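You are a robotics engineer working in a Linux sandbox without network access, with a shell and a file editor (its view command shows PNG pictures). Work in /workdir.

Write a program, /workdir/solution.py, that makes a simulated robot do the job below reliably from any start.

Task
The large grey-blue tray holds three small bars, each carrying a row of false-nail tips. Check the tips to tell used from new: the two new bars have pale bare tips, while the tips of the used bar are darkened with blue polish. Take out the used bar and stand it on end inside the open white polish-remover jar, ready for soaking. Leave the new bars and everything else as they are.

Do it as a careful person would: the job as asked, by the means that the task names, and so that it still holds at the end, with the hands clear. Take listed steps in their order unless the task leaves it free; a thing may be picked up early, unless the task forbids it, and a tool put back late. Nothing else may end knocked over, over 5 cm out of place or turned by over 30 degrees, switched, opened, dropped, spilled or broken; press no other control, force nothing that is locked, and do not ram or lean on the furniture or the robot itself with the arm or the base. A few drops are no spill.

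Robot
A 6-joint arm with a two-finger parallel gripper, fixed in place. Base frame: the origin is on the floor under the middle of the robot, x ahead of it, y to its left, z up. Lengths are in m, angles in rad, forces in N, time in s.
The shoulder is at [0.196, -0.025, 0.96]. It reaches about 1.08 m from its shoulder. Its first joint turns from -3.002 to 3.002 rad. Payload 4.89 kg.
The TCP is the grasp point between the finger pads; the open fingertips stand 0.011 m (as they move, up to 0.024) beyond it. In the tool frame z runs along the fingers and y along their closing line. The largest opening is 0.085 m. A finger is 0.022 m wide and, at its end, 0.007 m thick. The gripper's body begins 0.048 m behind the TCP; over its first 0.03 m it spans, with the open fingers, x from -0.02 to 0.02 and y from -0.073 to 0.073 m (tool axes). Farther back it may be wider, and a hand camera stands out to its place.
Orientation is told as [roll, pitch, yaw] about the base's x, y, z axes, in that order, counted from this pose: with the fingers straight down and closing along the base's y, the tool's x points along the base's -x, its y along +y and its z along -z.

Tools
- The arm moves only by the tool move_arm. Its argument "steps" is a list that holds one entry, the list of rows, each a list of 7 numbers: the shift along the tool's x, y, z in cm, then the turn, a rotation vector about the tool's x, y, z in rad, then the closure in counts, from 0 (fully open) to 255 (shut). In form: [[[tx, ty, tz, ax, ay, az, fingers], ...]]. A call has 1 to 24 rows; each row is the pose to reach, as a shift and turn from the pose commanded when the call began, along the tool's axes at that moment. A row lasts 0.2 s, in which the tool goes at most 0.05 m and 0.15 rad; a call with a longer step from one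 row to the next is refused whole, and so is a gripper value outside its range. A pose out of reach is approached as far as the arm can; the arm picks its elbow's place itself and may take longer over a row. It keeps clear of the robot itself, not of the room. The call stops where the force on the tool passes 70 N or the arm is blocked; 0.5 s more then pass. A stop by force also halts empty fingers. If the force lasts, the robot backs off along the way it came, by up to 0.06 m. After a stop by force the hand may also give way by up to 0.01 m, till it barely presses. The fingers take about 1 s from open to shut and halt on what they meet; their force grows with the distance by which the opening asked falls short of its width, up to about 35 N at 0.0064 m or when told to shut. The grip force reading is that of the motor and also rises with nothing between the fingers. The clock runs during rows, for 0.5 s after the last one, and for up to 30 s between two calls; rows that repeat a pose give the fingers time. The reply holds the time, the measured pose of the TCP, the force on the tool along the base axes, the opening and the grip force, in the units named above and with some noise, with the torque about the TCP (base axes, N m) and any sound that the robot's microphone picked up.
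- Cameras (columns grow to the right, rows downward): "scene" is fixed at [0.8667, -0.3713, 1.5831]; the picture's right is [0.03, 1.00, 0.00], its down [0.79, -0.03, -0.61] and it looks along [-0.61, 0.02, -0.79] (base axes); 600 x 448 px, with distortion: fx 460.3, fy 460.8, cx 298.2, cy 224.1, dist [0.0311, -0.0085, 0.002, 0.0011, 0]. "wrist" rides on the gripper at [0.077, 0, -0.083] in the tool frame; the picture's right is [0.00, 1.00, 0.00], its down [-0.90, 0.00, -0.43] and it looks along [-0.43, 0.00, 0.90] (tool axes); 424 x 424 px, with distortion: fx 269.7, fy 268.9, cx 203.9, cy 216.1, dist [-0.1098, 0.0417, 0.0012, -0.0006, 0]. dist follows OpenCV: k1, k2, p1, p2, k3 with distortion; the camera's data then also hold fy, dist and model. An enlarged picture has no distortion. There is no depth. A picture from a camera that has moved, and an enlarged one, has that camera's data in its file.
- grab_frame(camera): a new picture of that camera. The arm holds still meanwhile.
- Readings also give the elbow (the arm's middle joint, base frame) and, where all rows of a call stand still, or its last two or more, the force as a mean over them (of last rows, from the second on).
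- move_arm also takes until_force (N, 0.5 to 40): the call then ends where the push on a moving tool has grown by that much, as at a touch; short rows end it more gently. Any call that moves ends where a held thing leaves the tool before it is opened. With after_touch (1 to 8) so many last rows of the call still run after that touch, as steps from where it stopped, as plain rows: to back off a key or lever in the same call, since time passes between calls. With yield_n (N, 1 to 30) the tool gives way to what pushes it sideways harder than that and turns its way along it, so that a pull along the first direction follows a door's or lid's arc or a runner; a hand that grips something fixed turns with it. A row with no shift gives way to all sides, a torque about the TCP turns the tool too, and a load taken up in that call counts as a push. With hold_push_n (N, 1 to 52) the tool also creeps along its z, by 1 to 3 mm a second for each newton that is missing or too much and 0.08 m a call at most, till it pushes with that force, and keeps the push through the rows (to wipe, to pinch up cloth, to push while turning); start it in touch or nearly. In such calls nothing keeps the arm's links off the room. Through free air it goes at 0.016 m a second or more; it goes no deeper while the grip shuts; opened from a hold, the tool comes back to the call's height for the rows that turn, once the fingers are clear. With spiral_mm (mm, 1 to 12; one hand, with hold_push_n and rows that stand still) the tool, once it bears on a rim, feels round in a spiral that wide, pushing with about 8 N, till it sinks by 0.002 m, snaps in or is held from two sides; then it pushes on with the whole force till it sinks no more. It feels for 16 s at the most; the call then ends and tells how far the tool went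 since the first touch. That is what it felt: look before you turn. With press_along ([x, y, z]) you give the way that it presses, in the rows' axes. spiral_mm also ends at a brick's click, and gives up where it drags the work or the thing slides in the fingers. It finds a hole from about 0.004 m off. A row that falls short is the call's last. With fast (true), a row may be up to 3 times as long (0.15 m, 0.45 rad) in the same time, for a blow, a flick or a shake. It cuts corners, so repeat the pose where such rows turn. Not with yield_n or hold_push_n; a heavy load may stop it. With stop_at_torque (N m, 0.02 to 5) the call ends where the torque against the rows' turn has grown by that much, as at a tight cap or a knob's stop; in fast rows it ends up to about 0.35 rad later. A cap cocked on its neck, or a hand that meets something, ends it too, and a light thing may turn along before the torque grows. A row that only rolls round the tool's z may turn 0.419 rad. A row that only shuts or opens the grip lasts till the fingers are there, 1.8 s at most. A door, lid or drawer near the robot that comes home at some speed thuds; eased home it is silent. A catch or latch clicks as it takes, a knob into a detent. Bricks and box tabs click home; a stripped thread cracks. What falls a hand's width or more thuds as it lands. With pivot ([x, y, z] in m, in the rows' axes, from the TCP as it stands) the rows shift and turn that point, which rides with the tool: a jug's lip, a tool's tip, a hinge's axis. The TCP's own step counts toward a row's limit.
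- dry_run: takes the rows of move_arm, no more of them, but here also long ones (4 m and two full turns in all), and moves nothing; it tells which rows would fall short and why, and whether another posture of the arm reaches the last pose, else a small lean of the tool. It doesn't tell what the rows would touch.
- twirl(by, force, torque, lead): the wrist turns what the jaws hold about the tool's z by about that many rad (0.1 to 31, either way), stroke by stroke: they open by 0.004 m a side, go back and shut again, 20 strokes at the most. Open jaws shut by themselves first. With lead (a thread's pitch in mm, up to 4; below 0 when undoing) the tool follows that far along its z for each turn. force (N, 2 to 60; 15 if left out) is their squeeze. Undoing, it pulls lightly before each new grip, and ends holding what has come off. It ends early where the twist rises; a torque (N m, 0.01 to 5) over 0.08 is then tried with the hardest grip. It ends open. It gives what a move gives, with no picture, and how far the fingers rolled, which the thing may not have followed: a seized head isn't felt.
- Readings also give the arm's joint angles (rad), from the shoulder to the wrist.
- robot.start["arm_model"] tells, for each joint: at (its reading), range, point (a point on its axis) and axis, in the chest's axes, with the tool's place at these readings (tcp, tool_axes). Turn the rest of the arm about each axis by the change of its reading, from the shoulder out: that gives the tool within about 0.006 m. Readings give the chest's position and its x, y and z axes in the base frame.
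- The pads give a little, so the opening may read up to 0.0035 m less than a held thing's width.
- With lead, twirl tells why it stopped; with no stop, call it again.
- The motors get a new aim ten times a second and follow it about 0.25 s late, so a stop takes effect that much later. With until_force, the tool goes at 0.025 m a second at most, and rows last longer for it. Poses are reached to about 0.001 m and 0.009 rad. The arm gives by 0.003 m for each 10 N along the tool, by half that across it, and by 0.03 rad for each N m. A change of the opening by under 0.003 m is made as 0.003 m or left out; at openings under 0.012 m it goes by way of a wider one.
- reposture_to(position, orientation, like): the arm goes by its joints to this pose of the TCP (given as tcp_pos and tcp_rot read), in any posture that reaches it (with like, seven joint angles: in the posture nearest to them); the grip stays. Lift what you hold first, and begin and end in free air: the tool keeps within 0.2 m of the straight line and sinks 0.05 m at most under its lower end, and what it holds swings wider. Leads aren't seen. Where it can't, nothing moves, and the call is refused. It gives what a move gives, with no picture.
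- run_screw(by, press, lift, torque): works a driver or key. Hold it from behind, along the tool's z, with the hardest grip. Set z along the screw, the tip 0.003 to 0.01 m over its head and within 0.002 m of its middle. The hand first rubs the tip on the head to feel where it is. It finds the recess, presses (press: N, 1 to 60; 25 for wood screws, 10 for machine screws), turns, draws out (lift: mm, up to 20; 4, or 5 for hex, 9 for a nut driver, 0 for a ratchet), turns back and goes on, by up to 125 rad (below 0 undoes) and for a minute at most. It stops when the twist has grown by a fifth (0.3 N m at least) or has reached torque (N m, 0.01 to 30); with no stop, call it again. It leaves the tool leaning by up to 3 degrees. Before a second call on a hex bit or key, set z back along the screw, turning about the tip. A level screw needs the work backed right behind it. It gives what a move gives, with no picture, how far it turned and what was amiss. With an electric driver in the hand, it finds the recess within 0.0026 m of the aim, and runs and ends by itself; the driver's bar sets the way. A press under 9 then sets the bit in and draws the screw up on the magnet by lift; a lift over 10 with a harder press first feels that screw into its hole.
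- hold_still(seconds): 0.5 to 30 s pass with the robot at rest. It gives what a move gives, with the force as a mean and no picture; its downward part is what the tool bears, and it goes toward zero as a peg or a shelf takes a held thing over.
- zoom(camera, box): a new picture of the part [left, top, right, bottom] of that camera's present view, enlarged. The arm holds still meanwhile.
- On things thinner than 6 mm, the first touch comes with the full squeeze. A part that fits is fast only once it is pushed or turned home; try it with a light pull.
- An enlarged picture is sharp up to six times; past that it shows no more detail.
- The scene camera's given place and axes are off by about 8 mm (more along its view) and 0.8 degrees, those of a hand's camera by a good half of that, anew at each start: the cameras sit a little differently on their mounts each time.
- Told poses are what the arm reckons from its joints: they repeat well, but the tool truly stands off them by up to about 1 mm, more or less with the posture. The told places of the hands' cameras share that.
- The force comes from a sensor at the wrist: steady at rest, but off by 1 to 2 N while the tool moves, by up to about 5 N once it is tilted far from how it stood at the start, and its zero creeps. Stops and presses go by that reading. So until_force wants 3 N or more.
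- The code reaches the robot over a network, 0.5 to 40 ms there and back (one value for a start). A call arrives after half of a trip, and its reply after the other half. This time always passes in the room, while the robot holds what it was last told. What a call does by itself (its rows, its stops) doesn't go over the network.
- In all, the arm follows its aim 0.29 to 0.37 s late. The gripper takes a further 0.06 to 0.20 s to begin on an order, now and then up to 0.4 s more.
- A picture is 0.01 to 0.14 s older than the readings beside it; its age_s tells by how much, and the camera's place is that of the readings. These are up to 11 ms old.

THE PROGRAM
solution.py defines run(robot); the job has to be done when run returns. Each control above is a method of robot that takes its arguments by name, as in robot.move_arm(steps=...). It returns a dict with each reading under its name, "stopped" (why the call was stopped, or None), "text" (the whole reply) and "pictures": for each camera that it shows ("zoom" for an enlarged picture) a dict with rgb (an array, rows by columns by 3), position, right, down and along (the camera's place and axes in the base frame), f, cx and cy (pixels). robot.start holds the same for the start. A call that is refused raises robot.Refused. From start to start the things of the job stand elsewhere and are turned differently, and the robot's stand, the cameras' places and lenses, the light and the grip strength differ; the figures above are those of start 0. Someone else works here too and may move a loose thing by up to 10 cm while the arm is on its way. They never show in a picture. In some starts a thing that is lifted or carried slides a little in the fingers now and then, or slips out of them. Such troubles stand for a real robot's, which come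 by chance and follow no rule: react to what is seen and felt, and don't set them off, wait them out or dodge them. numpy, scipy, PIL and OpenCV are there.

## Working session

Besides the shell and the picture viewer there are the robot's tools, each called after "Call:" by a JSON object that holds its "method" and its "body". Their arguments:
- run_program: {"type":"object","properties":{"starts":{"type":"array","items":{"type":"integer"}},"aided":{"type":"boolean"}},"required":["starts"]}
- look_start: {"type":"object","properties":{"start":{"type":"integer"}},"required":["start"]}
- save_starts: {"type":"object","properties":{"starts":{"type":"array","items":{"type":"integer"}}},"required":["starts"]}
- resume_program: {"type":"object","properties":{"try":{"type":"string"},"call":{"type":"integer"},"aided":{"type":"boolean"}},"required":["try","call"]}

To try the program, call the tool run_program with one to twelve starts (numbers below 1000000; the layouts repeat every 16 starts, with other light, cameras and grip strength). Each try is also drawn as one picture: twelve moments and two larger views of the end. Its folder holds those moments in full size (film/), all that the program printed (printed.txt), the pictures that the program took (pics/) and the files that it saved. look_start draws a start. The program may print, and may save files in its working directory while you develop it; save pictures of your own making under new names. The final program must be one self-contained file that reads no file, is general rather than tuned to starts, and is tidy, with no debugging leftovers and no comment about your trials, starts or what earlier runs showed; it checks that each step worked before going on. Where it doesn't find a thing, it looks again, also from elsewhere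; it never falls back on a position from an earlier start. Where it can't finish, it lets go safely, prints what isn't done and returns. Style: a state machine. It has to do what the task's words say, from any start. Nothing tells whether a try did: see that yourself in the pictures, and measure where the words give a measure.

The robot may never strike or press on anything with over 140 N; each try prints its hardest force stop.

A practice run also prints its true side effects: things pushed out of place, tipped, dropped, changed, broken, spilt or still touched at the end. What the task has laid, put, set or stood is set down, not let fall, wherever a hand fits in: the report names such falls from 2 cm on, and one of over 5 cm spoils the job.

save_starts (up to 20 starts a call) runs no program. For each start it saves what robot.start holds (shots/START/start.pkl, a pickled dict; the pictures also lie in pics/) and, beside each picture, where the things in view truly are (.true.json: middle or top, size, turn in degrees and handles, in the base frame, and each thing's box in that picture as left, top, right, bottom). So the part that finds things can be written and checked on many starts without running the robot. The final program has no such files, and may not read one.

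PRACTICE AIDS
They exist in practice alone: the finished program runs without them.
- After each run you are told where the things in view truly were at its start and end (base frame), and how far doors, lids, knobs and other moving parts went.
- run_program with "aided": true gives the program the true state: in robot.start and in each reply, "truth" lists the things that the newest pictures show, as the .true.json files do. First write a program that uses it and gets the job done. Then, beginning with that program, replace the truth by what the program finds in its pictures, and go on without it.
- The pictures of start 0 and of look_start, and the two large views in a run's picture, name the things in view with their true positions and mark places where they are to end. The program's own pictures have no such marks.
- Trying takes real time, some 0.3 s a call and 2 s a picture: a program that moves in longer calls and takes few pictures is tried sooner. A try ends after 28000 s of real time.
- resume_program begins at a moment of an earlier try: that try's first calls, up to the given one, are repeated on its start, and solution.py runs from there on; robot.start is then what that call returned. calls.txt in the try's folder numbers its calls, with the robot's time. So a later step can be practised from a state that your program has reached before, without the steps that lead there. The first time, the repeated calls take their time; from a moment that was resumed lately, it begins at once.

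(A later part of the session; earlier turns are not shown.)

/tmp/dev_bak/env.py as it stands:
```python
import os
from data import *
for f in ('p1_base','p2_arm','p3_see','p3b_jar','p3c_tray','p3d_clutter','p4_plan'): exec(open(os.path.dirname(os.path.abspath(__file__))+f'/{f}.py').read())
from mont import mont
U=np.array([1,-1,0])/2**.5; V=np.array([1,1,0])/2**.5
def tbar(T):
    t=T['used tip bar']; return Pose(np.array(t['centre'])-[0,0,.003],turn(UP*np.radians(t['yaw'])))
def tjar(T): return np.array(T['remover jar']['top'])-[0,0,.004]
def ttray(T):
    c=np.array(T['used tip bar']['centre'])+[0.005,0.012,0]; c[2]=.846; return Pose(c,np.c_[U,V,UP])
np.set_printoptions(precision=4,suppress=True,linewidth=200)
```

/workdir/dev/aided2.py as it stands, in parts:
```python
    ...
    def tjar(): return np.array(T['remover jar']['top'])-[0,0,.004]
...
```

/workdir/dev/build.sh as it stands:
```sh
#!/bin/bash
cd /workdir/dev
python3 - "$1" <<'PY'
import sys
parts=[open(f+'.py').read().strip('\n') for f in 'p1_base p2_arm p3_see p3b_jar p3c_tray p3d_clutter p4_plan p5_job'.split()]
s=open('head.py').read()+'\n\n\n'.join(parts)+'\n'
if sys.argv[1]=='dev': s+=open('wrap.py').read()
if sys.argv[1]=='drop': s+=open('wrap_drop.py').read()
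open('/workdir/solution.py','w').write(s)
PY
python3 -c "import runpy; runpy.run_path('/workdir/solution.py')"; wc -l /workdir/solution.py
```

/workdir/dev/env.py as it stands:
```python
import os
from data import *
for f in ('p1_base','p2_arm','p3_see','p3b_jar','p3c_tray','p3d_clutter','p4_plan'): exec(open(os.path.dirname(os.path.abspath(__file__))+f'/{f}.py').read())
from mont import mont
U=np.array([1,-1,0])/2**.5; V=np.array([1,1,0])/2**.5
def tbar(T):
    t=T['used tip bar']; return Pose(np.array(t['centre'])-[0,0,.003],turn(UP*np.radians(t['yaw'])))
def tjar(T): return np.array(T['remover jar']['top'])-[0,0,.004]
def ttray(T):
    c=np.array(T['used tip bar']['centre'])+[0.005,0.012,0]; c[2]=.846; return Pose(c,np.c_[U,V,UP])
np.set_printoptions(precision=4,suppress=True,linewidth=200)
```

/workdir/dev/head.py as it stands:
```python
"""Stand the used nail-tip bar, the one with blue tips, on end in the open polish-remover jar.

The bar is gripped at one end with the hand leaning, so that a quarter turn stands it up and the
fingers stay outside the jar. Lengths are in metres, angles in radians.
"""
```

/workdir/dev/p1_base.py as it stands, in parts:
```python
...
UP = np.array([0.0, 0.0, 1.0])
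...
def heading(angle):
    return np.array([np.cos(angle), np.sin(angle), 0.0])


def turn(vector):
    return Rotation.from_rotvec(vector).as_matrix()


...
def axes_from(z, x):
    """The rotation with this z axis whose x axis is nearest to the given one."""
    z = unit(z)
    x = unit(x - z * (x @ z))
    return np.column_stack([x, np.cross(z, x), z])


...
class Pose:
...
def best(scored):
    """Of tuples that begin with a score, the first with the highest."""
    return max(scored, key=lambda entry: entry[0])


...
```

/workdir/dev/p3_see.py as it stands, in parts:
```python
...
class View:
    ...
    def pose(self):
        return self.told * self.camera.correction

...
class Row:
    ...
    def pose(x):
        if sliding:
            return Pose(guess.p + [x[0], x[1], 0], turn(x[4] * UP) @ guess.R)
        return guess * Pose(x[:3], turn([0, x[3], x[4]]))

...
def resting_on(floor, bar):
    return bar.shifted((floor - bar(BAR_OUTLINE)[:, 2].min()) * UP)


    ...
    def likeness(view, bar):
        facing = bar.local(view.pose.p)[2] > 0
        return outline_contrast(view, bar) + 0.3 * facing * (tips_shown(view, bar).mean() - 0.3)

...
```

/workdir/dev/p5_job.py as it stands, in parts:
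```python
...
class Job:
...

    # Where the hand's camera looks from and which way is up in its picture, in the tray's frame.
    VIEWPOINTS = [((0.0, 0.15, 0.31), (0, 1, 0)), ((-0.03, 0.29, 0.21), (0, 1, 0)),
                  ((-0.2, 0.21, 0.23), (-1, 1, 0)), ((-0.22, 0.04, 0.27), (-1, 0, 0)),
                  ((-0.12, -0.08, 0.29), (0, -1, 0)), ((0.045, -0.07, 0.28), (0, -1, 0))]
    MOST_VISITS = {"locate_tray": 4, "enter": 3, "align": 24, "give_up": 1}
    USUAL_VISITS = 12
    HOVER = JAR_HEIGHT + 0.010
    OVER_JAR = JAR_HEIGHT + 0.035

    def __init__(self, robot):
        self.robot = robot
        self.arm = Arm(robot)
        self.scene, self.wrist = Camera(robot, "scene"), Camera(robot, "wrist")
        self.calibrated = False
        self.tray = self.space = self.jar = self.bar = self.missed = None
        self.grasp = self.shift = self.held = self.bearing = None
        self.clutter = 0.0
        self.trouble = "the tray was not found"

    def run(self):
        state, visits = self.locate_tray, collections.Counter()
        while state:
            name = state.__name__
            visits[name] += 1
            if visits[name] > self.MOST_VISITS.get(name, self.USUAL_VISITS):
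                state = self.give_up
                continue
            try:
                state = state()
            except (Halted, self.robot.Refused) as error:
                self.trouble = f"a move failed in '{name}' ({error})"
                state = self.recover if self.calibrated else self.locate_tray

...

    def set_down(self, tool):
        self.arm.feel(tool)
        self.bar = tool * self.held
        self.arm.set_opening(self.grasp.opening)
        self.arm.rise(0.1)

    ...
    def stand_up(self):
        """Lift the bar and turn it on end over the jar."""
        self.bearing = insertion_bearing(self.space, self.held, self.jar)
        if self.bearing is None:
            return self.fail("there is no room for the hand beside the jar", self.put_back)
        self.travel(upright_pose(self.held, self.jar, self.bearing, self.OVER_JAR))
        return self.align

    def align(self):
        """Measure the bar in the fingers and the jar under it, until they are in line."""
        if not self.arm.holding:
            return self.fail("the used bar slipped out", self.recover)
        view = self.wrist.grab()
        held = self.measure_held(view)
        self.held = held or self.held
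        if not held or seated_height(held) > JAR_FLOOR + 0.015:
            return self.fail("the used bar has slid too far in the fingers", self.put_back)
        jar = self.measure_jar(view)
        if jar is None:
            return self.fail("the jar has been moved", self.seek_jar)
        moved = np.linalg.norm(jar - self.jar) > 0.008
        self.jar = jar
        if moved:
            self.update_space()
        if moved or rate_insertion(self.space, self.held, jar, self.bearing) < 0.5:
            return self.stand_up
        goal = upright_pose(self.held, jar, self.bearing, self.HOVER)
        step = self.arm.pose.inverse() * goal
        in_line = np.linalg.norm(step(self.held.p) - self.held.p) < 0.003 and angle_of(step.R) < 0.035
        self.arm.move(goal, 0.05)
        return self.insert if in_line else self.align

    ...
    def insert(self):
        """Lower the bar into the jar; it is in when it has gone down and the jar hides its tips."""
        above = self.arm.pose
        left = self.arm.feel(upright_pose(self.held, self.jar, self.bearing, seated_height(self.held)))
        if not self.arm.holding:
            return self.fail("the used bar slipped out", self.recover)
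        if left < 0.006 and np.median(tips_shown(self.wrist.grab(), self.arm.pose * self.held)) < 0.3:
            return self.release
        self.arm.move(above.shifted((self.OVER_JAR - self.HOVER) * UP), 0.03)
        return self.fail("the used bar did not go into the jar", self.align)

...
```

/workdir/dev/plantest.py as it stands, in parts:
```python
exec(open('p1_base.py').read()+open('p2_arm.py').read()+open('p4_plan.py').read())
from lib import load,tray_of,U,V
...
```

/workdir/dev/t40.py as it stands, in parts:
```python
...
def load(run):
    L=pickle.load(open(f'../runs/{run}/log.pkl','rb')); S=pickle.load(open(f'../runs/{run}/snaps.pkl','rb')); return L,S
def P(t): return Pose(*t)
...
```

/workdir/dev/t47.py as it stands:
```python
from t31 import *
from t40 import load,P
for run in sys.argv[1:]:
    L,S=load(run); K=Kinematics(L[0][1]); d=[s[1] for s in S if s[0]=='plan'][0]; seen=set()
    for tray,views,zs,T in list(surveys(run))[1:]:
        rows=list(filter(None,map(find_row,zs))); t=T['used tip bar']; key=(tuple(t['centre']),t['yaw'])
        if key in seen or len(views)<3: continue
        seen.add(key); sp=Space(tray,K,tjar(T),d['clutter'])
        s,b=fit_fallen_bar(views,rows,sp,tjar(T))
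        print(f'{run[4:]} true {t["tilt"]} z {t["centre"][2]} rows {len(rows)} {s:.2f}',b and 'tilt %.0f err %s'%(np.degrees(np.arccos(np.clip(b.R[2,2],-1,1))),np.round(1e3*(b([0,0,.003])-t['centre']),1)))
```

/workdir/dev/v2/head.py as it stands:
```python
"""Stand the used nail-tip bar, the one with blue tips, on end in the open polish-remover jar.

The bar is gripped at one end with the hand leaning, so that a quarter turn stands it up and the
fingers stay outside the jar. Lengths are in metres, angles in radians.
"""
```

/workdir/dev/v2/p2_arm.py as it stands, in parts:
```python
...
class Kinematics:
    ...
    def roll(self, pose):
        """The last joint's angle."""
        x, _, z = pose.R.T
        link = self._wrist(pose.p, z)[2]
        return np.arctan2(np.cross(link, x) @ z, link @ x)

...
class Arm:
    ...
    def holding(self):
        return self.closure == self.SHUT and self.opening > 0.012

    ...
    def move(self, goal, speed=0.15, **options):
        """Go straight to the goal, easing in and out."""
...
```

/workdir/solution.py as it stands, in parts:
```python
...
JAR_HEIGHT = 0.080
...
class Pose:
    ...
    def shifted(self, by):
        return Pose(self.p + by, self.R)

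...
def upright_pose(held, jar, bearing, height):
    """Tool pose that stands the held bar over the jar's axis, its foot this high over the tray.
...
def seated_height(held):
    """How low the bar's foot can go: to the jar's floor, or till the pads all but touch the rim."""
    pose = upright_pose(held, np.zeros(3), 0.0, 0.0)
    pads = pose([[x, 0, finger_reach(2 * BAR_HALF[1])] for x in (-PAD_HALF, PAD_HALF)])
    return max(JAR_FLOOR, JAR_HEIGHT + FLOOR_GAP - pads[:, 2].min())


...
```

View /tmp/a.png

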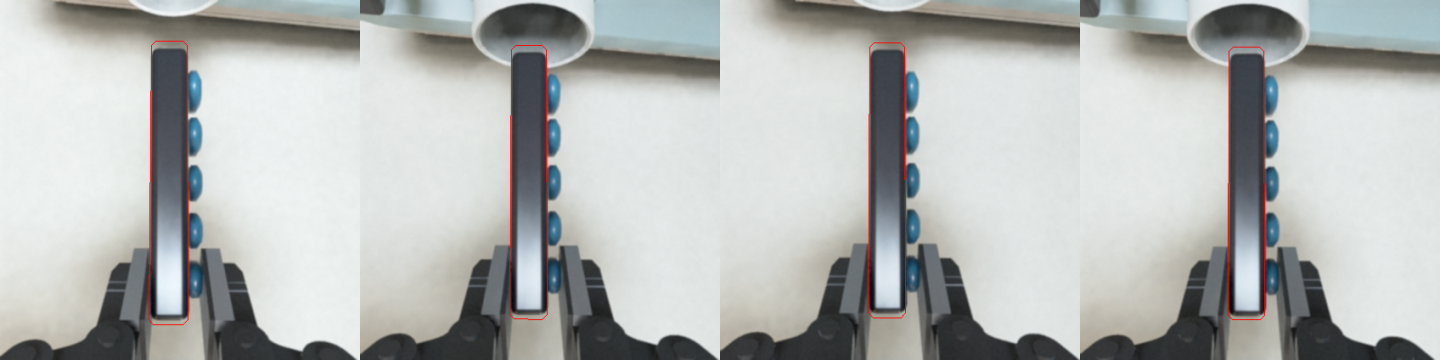

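```bash
cd /workdir/dev; cat > t49.py <<'EOF'
from t40 import *
import glob
R=[]
for r in sorted(glob.glob('../runs/01[789]_*')+glob.glob('../runs/02[12]_*')):
    run=r.split('/')[-1]; L,S=load(run); A=[s for s in S if s[0]=='align']; E=[e for e in L if e[0]=='align']
    if not A: continue
    d=A[-1][1]; e=E[-1]; T=e[3]; h=heading(d['bearing']); B=np.c_[h,np.cross(UP,h),UP]
    bar=Pose(*e[2][:2])*P(d['held']); eb=(bar([0,0,.003])-T['used tip bar']['centre'])@B; ej=(d['jar']-tjar(T))@B
    s0=[s for s in S if s[0]=='survey'][-1 if [s[0] for s in S][-2]!='survey' else -2][1]; es=(s0['jar']-tjar(T))@B
    flat=abs(P(d['held']).R[1,1])>.9 and P(d['held']).R[2,2]<0
    R.append([*eb,*ej,*es,flat])
    if not flat or abs(ej[0]-eb[0])>.0025: print(run,flat,np.round(1e3*eb,1),np.round(1e3*ej,1),np.round(1e3*es,1))
R=np.array(R); F=R[R[:,-1]>0]*1e3
print(len(F),'bar',F[:,:3].mean(0),F[:,:3].std(0),'\njar',F[:,3:6].mean(0),F[:,3:6].std(0),'\nsurvey jar',F[:,6:9].mean(0),F[:,6:9].std(0))
for n,D in(('close',F[:,3:5]-F[:,:2]),('survey',F[:,6:8]-F[:,:2]),('mean',(F[:,3:5]+F[:,6:8])/2-F[:,:2])): print(n,D.mean(0),D.std(0),np.abs(D).max(0))
EOF
python3 t49.py
```

```text
021_start234 False [-1.   0.3 -0.4] [-0.1 -0.6 -0.6] [ 0.8 -0.5 -0.6]
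021_start239 False [ 1.4  0.  -1.6] [ 0.6 -0.5 -1.7] [ 2.  -0.2 -1.7]
021_start241 False [-0.8 -0.4 -0.3] [ 0.1 -0.5 -0.7] [ 0.2  0.7 -0.7]
022_start242 False [ 2.4  0.  -0.3] [-0.8  0.4 -0.7] [ 0.1  1.1 -0.7]
022_start244 False [ 2.5 -0.1  0.5] [-3.   0.1 -1. ] [-0.5  0.1 -1. ]
39 bar [-0.7163 -0.4667 -0.6121] [0.5808 0.6516 0.6905] 
jar [-0.4063 -0.3986 -0.6746] [0.9036 0.7617 0.5849] 
survey jar [ 0.1023  0.0278 -0.6746] [0.7019 0.5857 0.5849]
close [0.31   0.0681] [0.7575 0.4991] [1.7442 1.0636]
survey [0.8186 0.4945] [0.5939 0.803 ] [1.9299 2.0145]
mean [0.5643 0.2813] [0.5716 0.5466] [1.7636 1.352 ]
```

```bash
cd /workdir/dev
python3 - <<'PY'
def sub(f,a,b):
    s=open(f).read(); assert s.count(a)==1,(f,a,s.count(a)); open(f,'w').write(s.replace(a,b))
f='p5_job.py'
sub(f,'''    OVER_JAR = JAR_HEIGHT + 0.035
''','''    OVER_JAR = JAR_HEIGHT + 0.035
    NUDGES = (0.0, 0.003, -0.003)  # along the camera's view, where the aim is least sure
''')
sub(f,'''        self.clutter = 0.0
''','''        self.clutter = 0.0
        self.rim_touches = 0
''')
sub(f,'''    def set_down(self, tool):''','''    def upright(self, height):
        """Tool pose that stands the bar over the jar, aimed a little aside after a touch."""
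        aside = self.NUDGES[self.rim_touches % len(self.NUDGES)] * heading(self.bearing)
        return upright_pose(self.held, self.jar + aside, self.bearing, height)

    def set_down(self, tool):''')
sub(f,'upright_pose(self.held, self.jar, self.bearing, self.OVER_JAR)','self.upright(self.OVER_JAR)')
sub(f,'upright_pose(self.held, jar, self.bearing, self.HOVER)','self.upright(self.HOVER)')
sub(f,'upright_pose(self.held, self.jar, self.bearing, seated_height(self.held))','self.upright(seated_height(self.held))')
sub(f,'''        self.arm.move(above.shifted((self.OVER_JAR''','''        self.rim_touches += 1
        self.arm.move(above.shifted((self.OVER_JAR''')
sub('p2_arm.py','self.opening > 0.012','self.opening > 0.006')
PY
./build.sh final; cd ..; python3 -m pyflakes solution.py 2>&1 | head; awk 'length>100{print FILENAME":"FNR": "length}' solution.py | wc -l; awk 'length>104{print FNR": "length}' solution.py
python3 - <<'PY'
import ast,re
s=open('/workdir/solution.py').read(); t=ast.parse(s)
names=set()
for n in ast.walk(t):
    if isinstance(n,(ast.FunctionDef,ast.ClassDef)): names.add(n.name)
    if isinstance(n,ast.Assign):
        for x in n.targets:
            if isinstance(x,ast.Name) and x.id.isupper(): names.add(x.id)
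    if isinstance(n,(ast.Import,ast.ImportFrom)): names|={a.asname or a.name for a in n.names}
print('used once:',[n for n in names if len(re.findall(r'\b'+n+r'\b',s))<2])
print(re.findall(r'truth|open\(|pickle|print\(.*',s))
PY
sed -n '/^def disagreement/,/^# -* the jar/p' solution.py
```

```text
1391 /workdir/solution.py
python3.13: No module named pyflakes
19
32: 105
427: 105
640: 106
835: 107
used once: ['__mul__', '__call__']
['print("Done: the used bar stands on end in the jar.")', 'print(f"Not done: the used bar is not standing in the jar, as {trouble}.")']
def disagreement(rows, bar):
    """How far the worst of the rows lies from a bar at this pose."""
    return max(np.linalg.norm(row.misfit(bar)[0], axis=1).mean() for row in rows)


def tips_shown(view, bar):
    """For each tip of a bar at this pose, the share of it that the view shows blue."""
    spots = TIPS[:, None] + np.linspace(-0.008, 0.008, 9)[:, None] * [0, 1, 0]
    return np.mean(view.sample(view.polish, bar(spots)) > 0.5, axis=1)


# ---------------------------------------------------------------- the used bar, its tips out of sight

def base_outline(view, bar):
    """Corners of the black base's outline in the view, and the outward normal of each side."""
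    pixels = view.project(bar(BEVELLED_BASE))
    corners = pixels[ConvexHull(pixels).vertices]
    return corners, unit((np.roll(corners, -1, axis=0) - corners)[:, ::-1] * [1, -1])


def across_outline(view, bar, offsets):
    """Pixels on lines that cross the base's outline outwards, and how light the view is there."""
    corners, normals = base_outline(view, bar)
    scale = view.focal[0] / np.linalg.norm(bar.p - view.pose.p)
    pixels = np.array([point + np.outer(scale * offsets, normal)
                       for start, end, normal in zip(corners, np.roll(corners, -1, axis=0), normals)
                       for count in [int(np.linalg.norm(end - start) / (0.003 * scale))]
                       for point in np.linspace(start, end, count + 2)[1:-1]], np.float32)
    return pixels, cv2.remap(view.lightness, pixels, None, cv2.INTER_LINEAR,
                             borderMode=cv2.BORDER_REPLICATE)


def outline_contrast(view, bar):
    """How much lighter the view is just outside the base of a bar at this pose than just inside."""
    _, lightness = across_outline(view, bar, np.array([-0.002, 0.002]))
    steps = np.clip(np.diff(lightness), -0.6, 0.6)
    return np.nansum(steps) / max(np.isfinite(steps).sum(), len(steps) / 2)


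def edge_pixels(view, bar, reach):
    """The steepest steps from dark to light within this reach of the base's outline."""
    pixels, lightness = across_outline(view, bar, np.linspace(-reach, reach, 41))
    steepest = np.gradient(np.exp(lightness / 2), axis=1).argmax(axis=1)
    return pixels[np.arange(len(pixels)), steepest][np.ptp(lightness, axis=1) > 0.3]


def fit_outline(views, guess, axis):
    """The bar's pose by the outline of its base, free to slide and turn square to the axis."""
    plane = axes_from(axis, guess.R[:, 0])

    def pose(x):
        return Pose(guess.p + plane[:, :2] @ x[:2], turn(axis * x[2] / BAR_HALF[0]) @ guess.R)

    def residuals(x, edges):
        offs = [x / 0.004]
        for view, pixels in zip(views, edges):
            corners, normals = base_outline(view, pose(x))
            offs.append(np.sum((pixels[:, None] - corners) * normals, axis=2).max(axis=1))
        return np.concatenate(offs)

    x = np.zeros(3)
    for reach in (0.012, 0.008, 0.005, 0.003):
        edges = [edge_pixels(view, pose(x), reach) for view in views]
        x = least_squares(residuals, x, args=(edges,), x_scale=0.001, loss="soft_l1").x
    return pose(x)


def dimmed(view, tray, jar):
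    """The view with nothing lighter than the tray's floor, and unknown where the jar is in the way."""
    floor = np.nanmedian(view.sample(view.lightness, level_grid(tray, TRAY_HALF - 0.04, 0.004)))
    result = copy.copy(view)
    result.lightness = np.minimum(view.lightness, floor + np.float32(0.05))
    result.lightness[view.silhouette(jar_body(jar)) > 0] = np.nan
    return result


def spot_bases(views, tray):
    """Level poses of the patches in the tray that best match the bar's black base."""
    cell, angles = 0.002, np.radians(np.arange(0, 180, 5))
    grid = level_grid(tray.shifted(3 * BAR_HALF[2] * UP), TRAY_HALF - TRAY_FLANGE, cell)
    seen = np.ma.masked_invalid([view.sample(view.lightness, grid) for view in views])
    lightness = np.ma.median(seen, axis=0).filled(seen.mean())
    scores = []
    for angle in angles:
        x, y, _ = np.moveaxis(level_grid(level_pose(np.zeros(3), -angle), (0.056, 0.056), cell), 2, 0)
        beyond = box_distance(np.abs(x) - BAR_HALF[0], np.abs(y) - BAR_HALF[1])
        inside, outside = beyond < 0, np.abs(beyond - 0.004) < 0.003
        scores.append(cv2.filter2D(lightness, -1, outside / outside.sum() - inside / inside.sum()))
    scores = np.array(scores)
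    peaks = np.argwhere(scores == ndimage.maximum_filter(scores, (15, 9, 9), mode="wrap"))
    return [Pose(grid[i, j], tray.R @ turn(angles[k] * UP))
            for k, i, j in sorted(peaks, key=lambda peak: -scores[tuple(peak)])[:5]]


def resting_on(floor, bar):
    return bar.shifted((floor - bar(BAR_OUTLINE)[:, 2].min()) * UP)


def fit_fallen_bar(views, rows, space, jar):
    """How well the used bar shows, and its pose, when it may lie on any of its sides.

    Where its tips do not show, it is only looked for where nothing else has been seen.
    """
    tray = space.tray
    views = [dimmed(view, tray, jar) for view in views]
    face_up = [fit_bar(rows, rows[0].lying_bar())] if rows else []
    fallen = []
    for place, roll in itertools.product(face_up + spot_bases(views, tray), FALLEN_ROLLS):
        guess = resting_on(tray.p[2], Pose(place.p, axes_from(UP, place.R[:, 0]) @ turn([roll, 0, 0])))
        if space.is_free(guess.p):
            fallen.append(fit_outline(views, guess, UP))

    def likeness(view, bar):
        facing = bar.local(view.pose.p)[2] > 0
        return outline_contrast(view, bar) + 0.3 * facing * (tips_shown(view, bar).mean() - 0.3)

    bars = face_up + [bar for bar in fallen if space.is_free(bar.p)]
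    return best([(0.0, None)] + [(np.mean([likeness(view, bar) for view in views]), bar) for bar in bars])


# ---------------------------------------------------------------- the jar
```

```bash
cd /workdir/dev
python3 - <<'PY'
def sub(f,a,b):
    s=open(f).read(); assert s.count(a)==1,(f,a,s.count(a)); open(f,'w').write(s.replace(a,b))
sub('p3_see.py','''    scale = view.focal[0] / np.linalg.norm(bar.p - view.pose.p)
    pixels = np.array([point + np.outer(scale * offsets, normal)
                       for start, end, normal in zip(corners, np.roll(corners, -1, axis=0), normals)
                       for count in [int(np.linalg.norm(end - start) / (0.003 * scale))]
                       for point in np.linspace(start, end, count + 2)[1:-1]], np.float32)
''','''    loop = np.vstack([corners, corners[0]])
    reached = np.r_[0, np.cumsum(np.linalg.norm(np.diff(loop, axis=0), axis=1))]
    stops = np.linspace(0, reached[-1], 72, endpoint=False)
    points = np.column_stack([np.interp(stops, reached, column) for column in loop.T])
    outward = normals[np.searchsorted(reached, stops, "right") - 1]
    scale = view.focal[0] / np.linalg.norm(bar.p - view.pose.p)
    pixels = (points[:, None] + scale * offsets[:, None] * outward[:, None]).astype(np.float32)
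''')
sub('p3_see.py','''        guess = resting_on(tray.p[2], Pose(place.p, axes_from(UP, place.R[:, 0]) @ turn([roll, 0, 0])))
''','''        rolled = Pose(place.p, axes_from(UP, place.R[:, 0]) @ turn([roll, 0, 0]))
        guess = resting_on(tray.p[2], rolled)
''')
sub('p3_see.py','''    return best([(0.0, None)] + [(np.mean([likeness(view, bar) for view in views]), bar) for bar in bars])
''','''    scored = [(np.mean([likeness(view, bar) for view in views]), bar) for bar in bars]
    return best([(0.0, None), *scored])
''')
sub('p5_job.py','''            except (Halted, self.robot.Refused) as error:
                self.trouble = f"a move failed in '{name}' ({error})"
''','''            except (Halted, self.robot.Refused, ValueError, cv2.error) as error:
                self.trouble = f"the step '{name}' failed ({error})"
''')
PY
./build.sh final; grep -n '.\{101,\}' p[1-5]*_*.py head.py; python3 t47.py 021_start234 021_start239 021_start242 020_start242
```

```text
1395 /workdir/solution.py
p1_base.py:26:BEVELLED_BASE = np.vstack([BAR_CORNERS - 0.0015 * np.sign(BAR_CORNERS) * face for face in 1 - np.eye(3)])
p3_see.py:90:    """Pixel boxes round the polish-blue patches that lie on something black, the likeliest first."""
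p3_see.py:120:        order = slice(None, None, 1 if (rays[-1] - rays[0]) @ (self.rays[-1] - self.rays[0]) > 0 else -1)
p3_see.py:141:    mask = cv2.morphologyEx((view.blueness > level).astype(np.uint8), cv2.MORPH_OPEN, np.ones((3, 3)))
p3_see.py:227:# ---------------------------------------------------------------- the used bar, its tips out of sight
p3_see.py:286:    """The view with nothing lighter than the tray's floor, and unknown where the jar is in the way."""
p3_see.py:302:        x, y, _ = np.moveaxis(level_grid(level_pose(np.zeros(3), -angle), (0.056, 0.056), cell), 2, 0)
p3c_tray.py:47:    wall = level_grid(Pose(np.array([0, -WALL_FACE, 0.12]), turn([np.pi / 2, 0, 0])), (0.2, 0.1), 0.01)
p3d_clutter.py:13:    floor = np.nanmedian(view.sample(view.rgb, level_grid(tray, TRAY_HALF - 0.04, 0.004)), axis=(0, 1))
p4_plan.py:38:        outside = np.linalg.norm(index - np.clip(index, 0, np.array(self.distance.shape) - 1), axis=1)
p4_plan.py:51:        wall = box_distance(-WALL_END - x, np.abs(y + WALL_FACE + WALL_THICKNESS / 2) - WALL_THICKNESS / 2)
p4_plan.py:89:    ways = [[start.p, lobby]] + [[start.p, aside, *lane, lobby] for aside in asides for lane in lanes]
p4_plan.py:95:        return sum(np.linalg.norm(b - a) * (0.02 + np.mean([risk(p) for p in np.linspace(a, b, 12)]))
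p4_plan.py:176:                (1, -1), np.linspace(-0.04, 0.04, 11), range(-40, 41, 8), cants, (FINGER_PLAY, 0.003)):
p5_job.py:130:                if score > TRAY_SCORE and 0.4 < np.linalg.norm(tray.p - self.arm.kinematics.base) < 1.0:
p5_job.py:270:        in_line = np.linalg.norm(step(self.held.p) - self.held.p) < 0.003 and angle_of(step.R) < 0.035
p5_job.py:289:        if left < 0.006 and np.median(tips_shown(self.wrist.grab(), self.arm.pose * self.held)) < 0.3:
start234 true 180 z 0.855 rows 0 0.24 tilt 180 err [-0.7  0.6 -0.6]
start234 true 180 z 0.855 rows 0 0.31 tilt 180 err [-0.4  0.5 -0.6]
start234 true 90 z 0.896 rows 0 0.00 None
start239 true 0 z 0.855 rows 6 0.59 tilt 0 err [ 0.8  1.4 -1.4]
start239 true 167 z 0.864 rows 0 0.20 tilt 180 err [  0.6  -2.4 -10.7]
start239 true 90 z 0.896 rows 0 0.10 tilt 120 err [189.6 -42.3 -38.9]
start242 true 180 z 0.855 rows 0 0.33 tilt 180 err [-0.5  0.8 -0.6]
start242 true 90 z 0.881 rows 0 0.13 tilt 180 err [ 12.   12.6 -26.6]
start242 true 90 z 0.859 rows 1 0.41 tilt 90 err [-0.7  0.7 -0.5]
```

```bash
cd /workdir/dev && ls && cat build.sh && grep -n '.\{101,\}' p[1-5]*_*.py head.py
```

```text
aided.py
aided2.py
ba0.py
build.sh
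data.py
env.py
good_v1_dev.py
good_v2_dev.py
head.py
lib.py
mont.py
motion.py
p1_base.py
p2_arm.py
p3_see.py
p3b_jar.py
p3c_tray.py
p3d_clutter.py
p4_plan.py
p5_job.py
plantest.py
probe.py
res.py
show.py
t1.py
t10.py
t11.py
t12.py
t13.py
t14.py
t2.py
t20.py
t21.py
t22.py
t23.py
t24.py
t25.py
t3.py
t30.py
t31.py
t4.py
t40.py
t41.py
t42.py
t43.py
t44.py
t45.py
t46.py
t47.py
t48.py
t49.py
t5.py
t6.py
t7.py
t8.py
t9.py
v2
wrap.py
wrap_drop.py
#!/bin/bash
cd /workdir/dev
python3 - "$1" <<'PY'
import sys
parts=[open(f+'.py').read().strip('\n') for f in 'p1_base p2_arm p3_see p3b_jar p3c_tray p3d_clutter p4_plan p5_job'.split()]
s=open('head.py').read()+'\n\n\n'.join(parts)+'\n'
if sys.argv[1]=='dev': s+=open('wrap.py').read()
if sys.argv[1]=='drop': s+=open('wrap_drop.py').read()
open('/workdir/solution.py','w').write(s)
PY
python3 -c "import runpy; runpy.run_path('/workdir/solution.py')"; wc -l /workdir/solution.py
p1_base.py:26:BEVELLED_BASE = np.vstack([BAR_CORNERS - 0.0015 * np.sign(BAR_CORNERS) * face for face in 1 - np.eye(3)])
p3_see.py:90:    """Pixel boxes round the polish-blue patches that lie on something black, the likeliest first."""
p3_see.py:120:        order = slice(None, None, 1 if (rays[-1] - rays[0]) @ (self.rays[-1] - self.rays[0]) > 0 else -1)
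p3_see.py:141:    mask = cv2.morphologyEx((view.blueness > level).astype(np.uint8), cv2.MORPH_OPEN, np.ones((3, 3)))
p3_see.py:227:# ---------------------------------------------------------------- the used bar, its tips out of sight
p3_see.py:286:    """The view with nothing lighter than the tray's floor, and unknown where the jar is in the way."""
p3_see.py:302:        x, y, _ = np.moveaxis(level_grid(level_pose(np.zeros(3), -angle), (0.056, 0.056), cell), 2, 0)
p3c_tray.py:47:    wall = level_grid(Pose(np.array([0, -WALL_FACE, 0.12]), turn([np.pi / 2, 0, 0])), (0.2, 0.1), 0.01)
p3d_clutter.py:13:    floor = np.nanmedian(view.sample(view.rgb, level_grid(tray, TRAY_HALF - 0.04, 0.004)), axis=(0, 1))
p4_plan.py:38:        outside = np.linalg.norm(index - np.clip(index, 0, np.array(self.distance.shape) - 1), axis=1)
p4_plan.py:51:        wall = box_distance(-WALL_END - x, np.abs(y + WALL_FACE + WALL_THICKNESS / 2) - WALL_THICKNESS / 2)
p4_plan.py:89:    ways = [[start.p, lobby]] + [[start.p, aside, *lane, lobby] for aside in asides for lane in lanes]
p4_plan.py:95:        return sum(np.linalg.norm(b - a) * (0.02 + np.mean([risk(p) for p in np.linspace(a, b, 12)]))
p4_plan.py:176:                (1, -1), np.linspace(-0.04, 0.04, 11), range(-40, 41, 8), cants, (FINGER_PLAY, 0.003)):
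p5_job.py:130:                if score > TRAY_SCORE and 0.4 < np.linalg.norm(tray.p - self.arm.kinematics.base) < 1.0:
p5_job.py:270:        in_line = np.linalg.norm(step(self.held.p) - self.held.p) < 0.003 and angle_of(step.R) < 0.035
p5_job.py:289:        if left < 0.006 and np.median(tips_shown(self.wrist.grab(), self.arm.pose * self.held)) < 0.3:
```

```bash
cd /workdir && sed -n 1,480p solution.py
```

```text
"""Stand the used nail-tip bar, the one with blue tips, on end in the open polish-remover jar.

The bar is gripped at one end with the hand leaning, so that a quarter turn stands it up and the
fingers stay outside the jar. Lengths are in metres, angles in radians.
"""

import collections
import contextlib
import copy
import functools
import itertools
from dataclasses import dataclass

import cv2
import numpy as np
from scipy import ndimage
from scipy.optimize import least_squares
from scipy.spatial import ConvexHull
from scipy.spatial.transform import Rotation

UP = np.array([0.0, 0.0, 1.0])

# The bar, in its own frame: x along it, z towards the tips, origin in the middle of its base.
BAR_HALF = np.array([0.046, 0.013, 0.006])
TIP_PITCH = 0.017
TIP_RISE = 0.009
TIP_HALF = np.array([0.0063, 0.0112, 0.003])
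TIP_BLOOM = 1.05  # how much larger than it is a tip's blue patch looks
TIPS = np.array([[k * TIP_PITCH, 0.0, TIP_RISE] for k in range(-2, 3)])
BAR_CORNERS = np.array(list(itertools.product((-1, 1), repeat=3))) * BAR_HALF
BAR_OUTLINE = np.vstack([BAR_CORNERS, TIPS + [0, 0, TIP_HALF[2]]])
BEVELLED_BASE = np.vstack([BAR_CORNERS - 0.0015 * np.sign(BAR_CORNERS) * face for face in 1 - np.eye(3)])
FALLEN_ROLLS = np.radians([90, -90, 120, -120, 180])
BAR_SPHERES = np.array([(x, y, 0.002, 0.008) for x in np.linspace(-0.04, 0.04, 11)
                        for y in (-0.006, 0.006)])

# The jar; heights count from the tray's floor.
JAR_HEIGHT = 0.080
JAR_FLOOR = 0.004
JAR_RADIUS = 0.028
JAR_SHOULDER = 0.056
COLLAR_RADIUS = 0.025
RIM_INNER = 0.0200
RIM_OUTER = 0.0225

# The tray, and the room that there is round it.
TRAY_HALF = np.array([0.175, 0.1325])
TRAY_CORNER = 0.045
TRAY_FLANGE = 0.010
TRAY_SLOPE = 0.020
TRAY_DEPTH = 0.036
WALL_FACE = 0.2105
WALL_THICKNESS = 0.100
WALL_END = 0.305
END_GAP = 0.080

# The hand.
FULL_OPENING = 0.0852
PAD_HALF = 0.011
FINGER_THICKNESS = 0.007
FLOOR_GAP = 0.0015
HELD_LENGTH = 0.021
FINGER_PLAY = 0.006
RELEASE_OPENING = 0.040
HAND_BULK = np.array([[0.085, 0, -0.096, 0.022], [0, 0.05, -0.05, 0.025], [0, -0.05, -0.05, 0.025]])
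CAMERA_PLACE = np.array([0.077, 0.0, -0.083])
CAMERA_PITCH = 0.445

# The distances that the hand keeps at the least.
WALL_MARGIN = 0.012
THING_MARGIN = 0.003
HEADROOM = 0.12

# How well a thing has to show to count as found.
TRAY_SCORE = 0.07
RIM_SCORE = 0.15
CLOSE_RIM_SCORE = 0.27
BAR_SCORE = 0.17
CLOSE_OUTLINE_SCORE = 0.35


# ---------------------------------------------------------------- geometry

def unit(v):
    return v / np.linalg.norm(v, axis=-1, keepdims=True)


def heading(angle):
    return np.array([np.cos(angle), np.sin(angle), 0.0])


def turn(vector):
    return Rotation.from_rotvec(vector).as_matrix()


def angle_of(rotation):
    return Rotation.from_matrix(rotation).magnitude()


def axes_from(z, x):
    """The rotation with this z axis whose x axis is nearest to the given one."""
    z = unit(z)
    x = unit(x - z * (x @ z))
    return np.column_stack([x, np.cross(z, x), z])


@dataclass
class Pose:
    p: np.ndarray
    R: np.ndarray

    def __call__(self, points):
        return np.asarray(points) @ self.R.T + self.p

    def __mul__(self, other):
        return Pose(self(other.p), self.R @ other.R)

    def inverse(self):
        return Pose(-self.R.T @ self.p, self.R.T)

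    def local(self, points):
        return (np.asarray(points) - self.p) @ self.R

    def shifted(self, by):
        return Pose(self.p + by, self.R)

    def carry(self, spheres):
        return np.column_stack([self(spheres[:, :3]), spheres[:, 3]])


def level_pose(place, angle):
    return Pose(np.asarray(place, float), turn(angle * UP))


def level_grid(frame, half, cell):
    """A grid of points in the frame's xy plane, centred on its origin."""
    xs, ys = (np.arange(-round(h / cell), round(h / cell) + 1) * cell for h in half)
    x, y = np.meshgrid(xs, ys, indexing="ij")
    return frame(np.stack([x, y, np.zeros_like(x)], axis=-1))


def box_distance(dx, dy):
    """Signed distance from a rectangle, given how far a point lies beyond each pair of sides."""
    return np.hypot(np.maximum(dx, 0), np.maximum(dy, 0)) + np.minimum(np.maximum(dx, dy), 0)


def best(scored):
    """Of tuples that begin with a score, the first with the highest."""
    return max(scored, key=lambda entry: entry[0])


LEVEL = Pose(np.zeros(3), np.eye(3))


# ---------------------------------------------------------------- the arm

def finger_reach(opening):
    """How far the fingertips stand beyond the TCP at this opening."""
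    return np.sqrt(0.0575 ** 2 - (0.037 - (FULL_OPENING - opening) / 2) ** 2) - 0.033


def hand_spheres(opening):
    """Spheres (x, y, z, radius) in the tool frame that cover fingers, body and cameras."""
    tip, gap = finger_reach(opening), opening / 2
    links = [  # (y, z) of both ends, half width along x, radius
        ((gap + 0.0035, tip - 0.003), (gap + 0.0035, tip - 0.037), 0.0080, 0.004),
        ((gap + 0.0100, tip - 0.009), (gap + 0.0100, tip - 0.040), 0.0045, 0.004),
        ((gap + 0.0100, tip - 0.043), (gap + 0.0255, tip - 0.051), 0.0080, 0.007),
        ((gap + 0.0255, tip - 0.051), (0.061, -0.073), 0.0080, 0.007),
        ((gap + 0.0075, tip - 0.045), (0.013, -0.078), 0.0135, 0.007),
        ((0.010, -0.080), (0.028, -0.086), 0.0080, 0.018)]
    spheres = [(x, side * y, z, radius)
               for start, end, half, radius in links for y, z in np.linspace(start, end, 8)
               for x in (-half, 0.0, half) for side in (-1, 1)]
    spheres += [(0.0, 0.0, z, 0.041) for z in np.arange(-0.24, -0.11, 0.02)]
    spheres += [(-0.045, y, z, 0.014) for y in (-0.01, 0.01) for z in (-0.082, -0.095, -0.108)]
    spheres += [(0.085, 0.0, -0.096, 0.022), (0.06, 0.0, -0.11, 0.01)]
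    return np.array(spheres)


class Kinematics:
    """Closed-form posture of the arm (elbow up) for a pose of the tool."""

    def __init__(self, start):
        model = start["arm_model"]
        points, axes = np.array(model["point"]), np.array(model["axis"])
        tcp, across = np.array(model["tcp"]), axes[1]
        self.base = points[0] + start["chest position"]
        self.offset = (tcp - points[0]) @ across
        self.forearm_offset = (points[4] - points[0]) @ across
        self.upper = np.linalg.norm(np.cross(points[3] - points[1], across))
        self.fore = np.linalg.norm(np.cross(points[4] - points[3], across))
        self.wrist = (points[5] - points[6]) @ axes[5]
        self.hand = (tcp - points[5]) @ axes[6]
        self.roll_limit = model["range"][6][1] - 0.08

    def _wrist(self, p, z):
        centre = p - self.hand * z
        x, y, _ = centre - self.base
        bearing = np.arctan2(y, x) - np.arcsin(min(1.0, self.offset / np.hypot(x, y)))
        across = heading(bearing + np.pi / 2)
        return centre, across, unit(np.cross(across, z))

    def roll(self, pose):
        """The last joint's angle."""
        x, _, z = pose.R.T
        link = self._wrist(pose.p, z)[2]
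        return np.arctan2(np.cross(link, x) @ z, link @ x)

    def with_roll(self, p, z, roll):
        return Pose(p, axes_from(z, turn(z * roll) @ self._wrist(p, z)[2]))

    def spheres(self, pose):
        """Spheres that cover forearm and wrist, or None where the pose is not safely reached."""
        z = pose.R[:, 2]
        centre, across, link = self._wrist(pose.p, z)
        knuckle = centre + self.wrist * link
        line = knuckle - self.offset * across - self.base
        span = np.linalg.norm(line)
        if (not 0.25 < span < self.upper + self.fore - 0.03 or abs(across @ z) > 0.92
                or abs(self.roll(pose)) > self.roll_limit):
            return None
        bend = np.arccos((self.upper ** 2 + span ** 2 - self.fore ** 2) / (2 * self.upper * span))
        elbow = self.base + self.upper * turn(-bend * across) @ unit(line)
        end = self.base + line + self.forearm_offset * across
        return np.array([[*elbow, 0.055], *([*p, 0.04] for p in np.linspace(elbow, end, 9)),
                         [*(end - 0.02 * across), 0.04], [*(knuckle + 0.015 * link), 0.045],
                         [*centre, 0.058]])

    def between(self, start, goal, shares):
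        """Poses along a straight way on which the last joint turns evenly within its range."""
        first, last = self.roll(start), self.roll(goal)
        z, goal_z = start.R[:, 2], goal.R[:, 2]
        return [self.with_roll(start.p + s * (goal.p - start.p), unit(z + s * (goal_z - z)),
                               first + s * (last - first)) for s in shares]


class Halted(Exception):
    """A move ended before its goal."""


class Arm:
    """Moves the tool to poses in the base frame and keeps the newest readings."""

    MAX_ROWS = 20
    TURN_PER_ROW = 0.09
    SHUT = 255

    def __init__(self, robot):
        self.robot = robot
        self.kinematics = Kinematics(robot.start)
        self.closure = 0
        self._read(robot.start)

    @property
    def holding(self):
        return self.closure == self.SHUT and self.opening > 0.006

    def _read(self, reply):
        turned = Rotation.from_euler("xyz", reply["tcp_rot"]).as_matrix()
        self.pose = Pose(np.array(reply["tcp_pos"], float), turned @ np.diag([-1.0, 1.0, -1.0]))
        self.opening = reply["width"]
        self.stopped = reply["stopped"]

    def _steps(self, poses):
        steps = [self.pose.inverse() * pose for pose in poses]
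        return [[[*(100 * step.p).tolist(), *Rotation.from_matrix(step.R).as_rotvec().tolist(),
                  self.closure] for step in steps]]

    def _send(self, poses, **options):
        self._read(self.robot.move_arm(steps=self._steps(poses), **options))
        miss = self.pose.inverse() * poses[-1]
        if self.stopped or np.linalg.norm(miss.p) > 0.008 or angle_of(miss.R) > 0.04:
            raise Halted(self.stopped or "the pose was not reached")

    def can_reach(self, way):
        poses = [pose for start, goal in zip([self.pose, *way], way)
                 for pose in self.kinematics.between(start, goal, np.linspace(0, 1, 8)[1:])]
        return "would fall short" not in self.robot.dry_run(steps=self._steps(poses))["text"]

    def move(self, goal, speed=0.15, **options):
        """Go straight to the goal, easing in and out."""
        probe = self.kinematics.between(self.pose, goal, np.linspace(0, 1, 9))
        swing = 8 * max(angle_of(a.R.T @ b.R) for a, b in zip(probe, probe[1:]))
        length = np.linalg.norm(goal.p - self.pose.p)
        count = int(max(length / (0.2 * speed), swing / self.TURN_PER_ROW)) + 2
        share = np.linspace(0, 1, count + 1)[1:]
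        share -= 0.4 * np.sin(2 * np.pi * share) / (2 * np.pi)
        way = self.kinematics.between(self.pose, goal, share) + [goal]
        for first in range(0, len(way), self.MAX_ROWS):
            self._send(way[first:first + self.MAX_ROWS], **options)

    def feel(self, goal):
        """Go slowly to the goal or to the first touch; tells how much of the way is left."""
        with contextlib.suppress(Halted):
            self.move(goal, 0.02, until_force=4)
        return np.linalg.norm(goal.p - self.pose.p)

    def rise(self, by, speed=0.08):
        self.move(self.pose.shifted(by * UP), speed)

    def set_opening(self, opening):
        self.closure = int(np.clip(round(self.SHUT * (1 - opening / FULL_OPENING)), 0, self.SHUT))
        with contextlib.suppress(Halted):
            self._send([self.pose] * 4)


# ---------------------------------------------------------------- pictures

class Camera:
    """One of the robot's cameras; `correction` is how it truly sits against its told pose."""

    def __init__(self, robot, name):
        self.robot, self.name = robot, name
        self.correction = Pose(np.zeros(3), np.eye(3))

    def grab(self):
        return View(self.robot.grab_frame(camera=self.name)["pictures"][self.name], self)

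    def zoom(self, view, pixels):
        """An enlarged picture of the part of the present view that holds these pixels."""
        low = np.clip(np.min(pixels, axis=0), 0, view.size - 24)
        high = np.clip(np.max(pixels, axis=0), low + 24, view.size)
        reply = self.robot.zoom(camera=self.name, box=[*map(int, low), *map(int, high)])
        return View(reply["pictures"]["zoom"], self)


class View:
    """A picture with the geometry of its camera."""

    def __init__(self, picture, camera):
        self.camera = camera
        self.rgb = cv2.GaussianBlur(picture["rgb"].astype(np.float32), (0, 0), 0.7)
        self.size = np.array(self.rgb.shape[1::-1])
        self.told = Pose(np.array(picture["position"], float),
                         np.column_stack([picture[key] for key in ("right", "down", "along")]))
        self.focal = np.array([picture["f"], picture.get("fy", picture["f"])])
        self.centre = np.array([picture["cx"], picture["cy"]])
        self.distortion = picture.get("dist", [0.0] * 5)

    @property
    def pose(self):
        return self.told * self.camera.correction

    def blueness(self):
        level = (self.rgb[..., 2] - self.rgb[..., 0]) / (self.rgb.mean(axis=2) + 25)
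        return level - np.clip(np.median(level), -0.1, 0.15)

    def greenness(self):
        return (self.rgb[..., 1] - self.rgb[..., 0]) / (self.rgb.mean(axis=2) + 25)

    def lightness(self):
        return np.log(self.rgb[..., 1] + 20)

    def polish(self):
        return (self.blueness > 0.3) & (self.greenness > 0.22)

    def _distort(self, flat):
        k1, k2, p1, p2, k3 = self.distortion
        x, y = flat[..., 0], flat[..., 1]
        r2 = np.minimum(x * x + y * y, 2.0)
        scale = 1 + r2 * (k1 + r2 * (k2 + r2 * k3))
        return np.stack([x * scale + 2 * p1 * x * y + p2 * (r2 + 2 * x * x),
                         y * scale + 2 * p2 * x * y + p1 * (r2 + 2 * y * y)], axis=-1)

    def project(self, points):
        local = self.pose.local(points)
        flat = local[..., :2] / np.maximum(local[..., 2:], 1e-3)
        return self._distort(flat) * self.focal + self.centre

    def directions(self, pixels):
        """Unit rays through the pixels, in the camera's own frame."""
        flat = target = (np.asarray(pixels, float) - self.centre) / self.focal
        for _ in range(6):
            flat = flat + target - self._distort(flat)
        return unit(np.concatenate([flat, np.ones_like(flat[..., :1])], axis=-1))

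    def sample(self, image, points):
        """An image of this view at a grid of points; NaN where they are out of the picture."""
        pixels = self.project(points).astype(np.float32)
        return cv2.remap(image.astype(np.float32), pixels, None, cv2.INTER_LINEAR,
                         borderValue=(np.nan,) * 3)

    def silhouette(self, points):
        """The mask of the convex body that has these points."""
        hull = cv2.convexHull(np.round(np.clip(self.project(points), -2000, 2000)).astype(np.int32))
        return cv2.fillConvexPoly(np.zeros(self.rgb.shape[:2], np.uint8), hull, 1)


# ---------------------------------------------------------------- the used bar

def spot_polish(view):
    """Pixel boxes round the polish-blue patches that lie on something black, the likeliest first."""
    brightness = view.rgb.mean(axis=2)
    polish = cv2.morphologyEx(view.polish.astype(np.uint8), cv2.MORPH_OPEN, np.ones((2, 2))) > 0
    labels, _ = ndimage.label(ndimage.maximum_filter(polish, 5) | ndimage.grey_closing(polish, 15))
    spots = []
    for label, (rows, columns) in enumerate(ndimage.find_objects(labels), 1):
        patch = labels == label
        blue, beside = brightness[patch & polish], brightness[patch & ~polish]
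        if 12 <= len(blue) < 3 * len(beside):
            black = np.mean(beside < 0.7 * np.median(blue))
            box = np.array([[columns.start, rows.start], [columns.stop, rows.stop]])
            margin = 8 + 0.15 * np.ptp(box, axis=0).max()
            spots.append((black * min(len(blue), 100), box + [[-margin], [margin]]))
    return [box for score, box in sorted(spots, key=lambda spot: -spot[0]) if score > 0]


@dataclass
class Row:
    """Blue tips seen in a row: the ray to each (camera frame) and the angle that it spans."""

    view: View
    rays: np.ndarray
    spans: np.ndarray

    def misfit(self, bar, scale=1.0):
        """How far each tip is seen from where a bar at this pose has it, and how much too large."""
        seen = self.view.pose.inverse() * bar
        centres = seen(TIPS)
        rays, distances = unit(centres), np.linalg.norm(centres, axis=1)
        areas = np.pi * TIP_HALF.prod() * np.linalg.norm(rays @ seen.R / TIP_HALF, axis=1)
        order = slice(None, None, 1 if (rays[-1] - rays[0]) @ (self.rays[-1] - self.rays[0]) > 0 else -1)
        off = (self.rays[order] - rays) * distances[:, None]
        size = np.log(self.spans[order] * distances / (scale * np.sqrt(areas)))
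        return off, size

    def lying_bar(self):
        """A first guess at the pose of a level bar, its distance judged by the tips."""
        rays = self.rays @ self.view.pose.R.T
        steps = rays / -rays[:, 2:]
        line = steps[-1] - steps[0]
        if len(rays) > 2:
            drop = TIP_PITCH * (len(rays) - 1) / np.linalg.norm(line)
        else:
            area = np.pi * TIP_HALF.prod() * np.linalg.norm(rays[0] / [0.007, 0.007, TIP_HALF[2]])
            drop = -rays[0, 2] * TIP_BLOOM * np.sqrt(area) / self.spans.max()
        return level_pose(self.view.pose.p + drop * steps.mean(axis=0) - TIP_RISE * UP,
                          np.arctan2(line[1], line[0]))


def blue_blobs(view, level):
    """Middle, ray and angular span of each compact blue patch."""
    mask = cv2.morphologyEx((view.blueness > level).astype(np.uint8), cv2.MORPH_OPEN, np.ones((3, 3)))
    blobs = []
    for contour in cv2.findContours(mask, cv2.RETR_EXTERNAL, cv2.CHAIN_APPROX_NONE)[0]:
        hull = cv2.convexHull(contour)
        area = cv2.contourArea(hull)
        if area < 25 or cv2.contourArea(contour) < 0.7 * area:
            continue
        rays = view.directions(hull[:, 0])
        axes = axes_from(rays.mean(axis=0), np.array([1.0, 0.0, 0.0]))
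        local = rays @ axes
        moments = cv2.moments((1000 * local[:, :2] / local[:, 2:]).astype(np.float32))
        middle = np.array([moments["m10"], moments["m01"], 1000 * moments["m00"]])
        blobs.append((axes @ unit(middle), (np.sqrt(moments["m00"]) + 900 / view.focal[0]) / 1000))
    return blobs


def find_row(view, least=len(TIPS)):
    """The longest row of like, evenly spaced blue patches, or None if it has too few."""
    longest = []
    for level in (0.33, 0.45, 0.55):
        blobs = blue_blobs(view, level)
        longest = longest or sorted(blobs, key=lambda blob: blob[1])[-1:]
        for first, second in itertools.permutations(blobs, 2):
            row, step = [first], second[0] - first[0]
            if not 0.55 < np.linalg.norm(step) / first[1] < 2.2:
                continue
            while len(row) < len(TIPS):
                ray, span = min(blobs, key=lambda blob: np.linalg.norm(blob[0] - row[-1][0] - step))
                if (np.linalg.norm(ray - row[-1][0] - step) > 0.3 * np.linalg.norm(step)
                        or abs(np.log(span / row[-1][1])) > 0.2):
                    break
                step = ray - row[-1][0]
                row.append((ray, span))
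```

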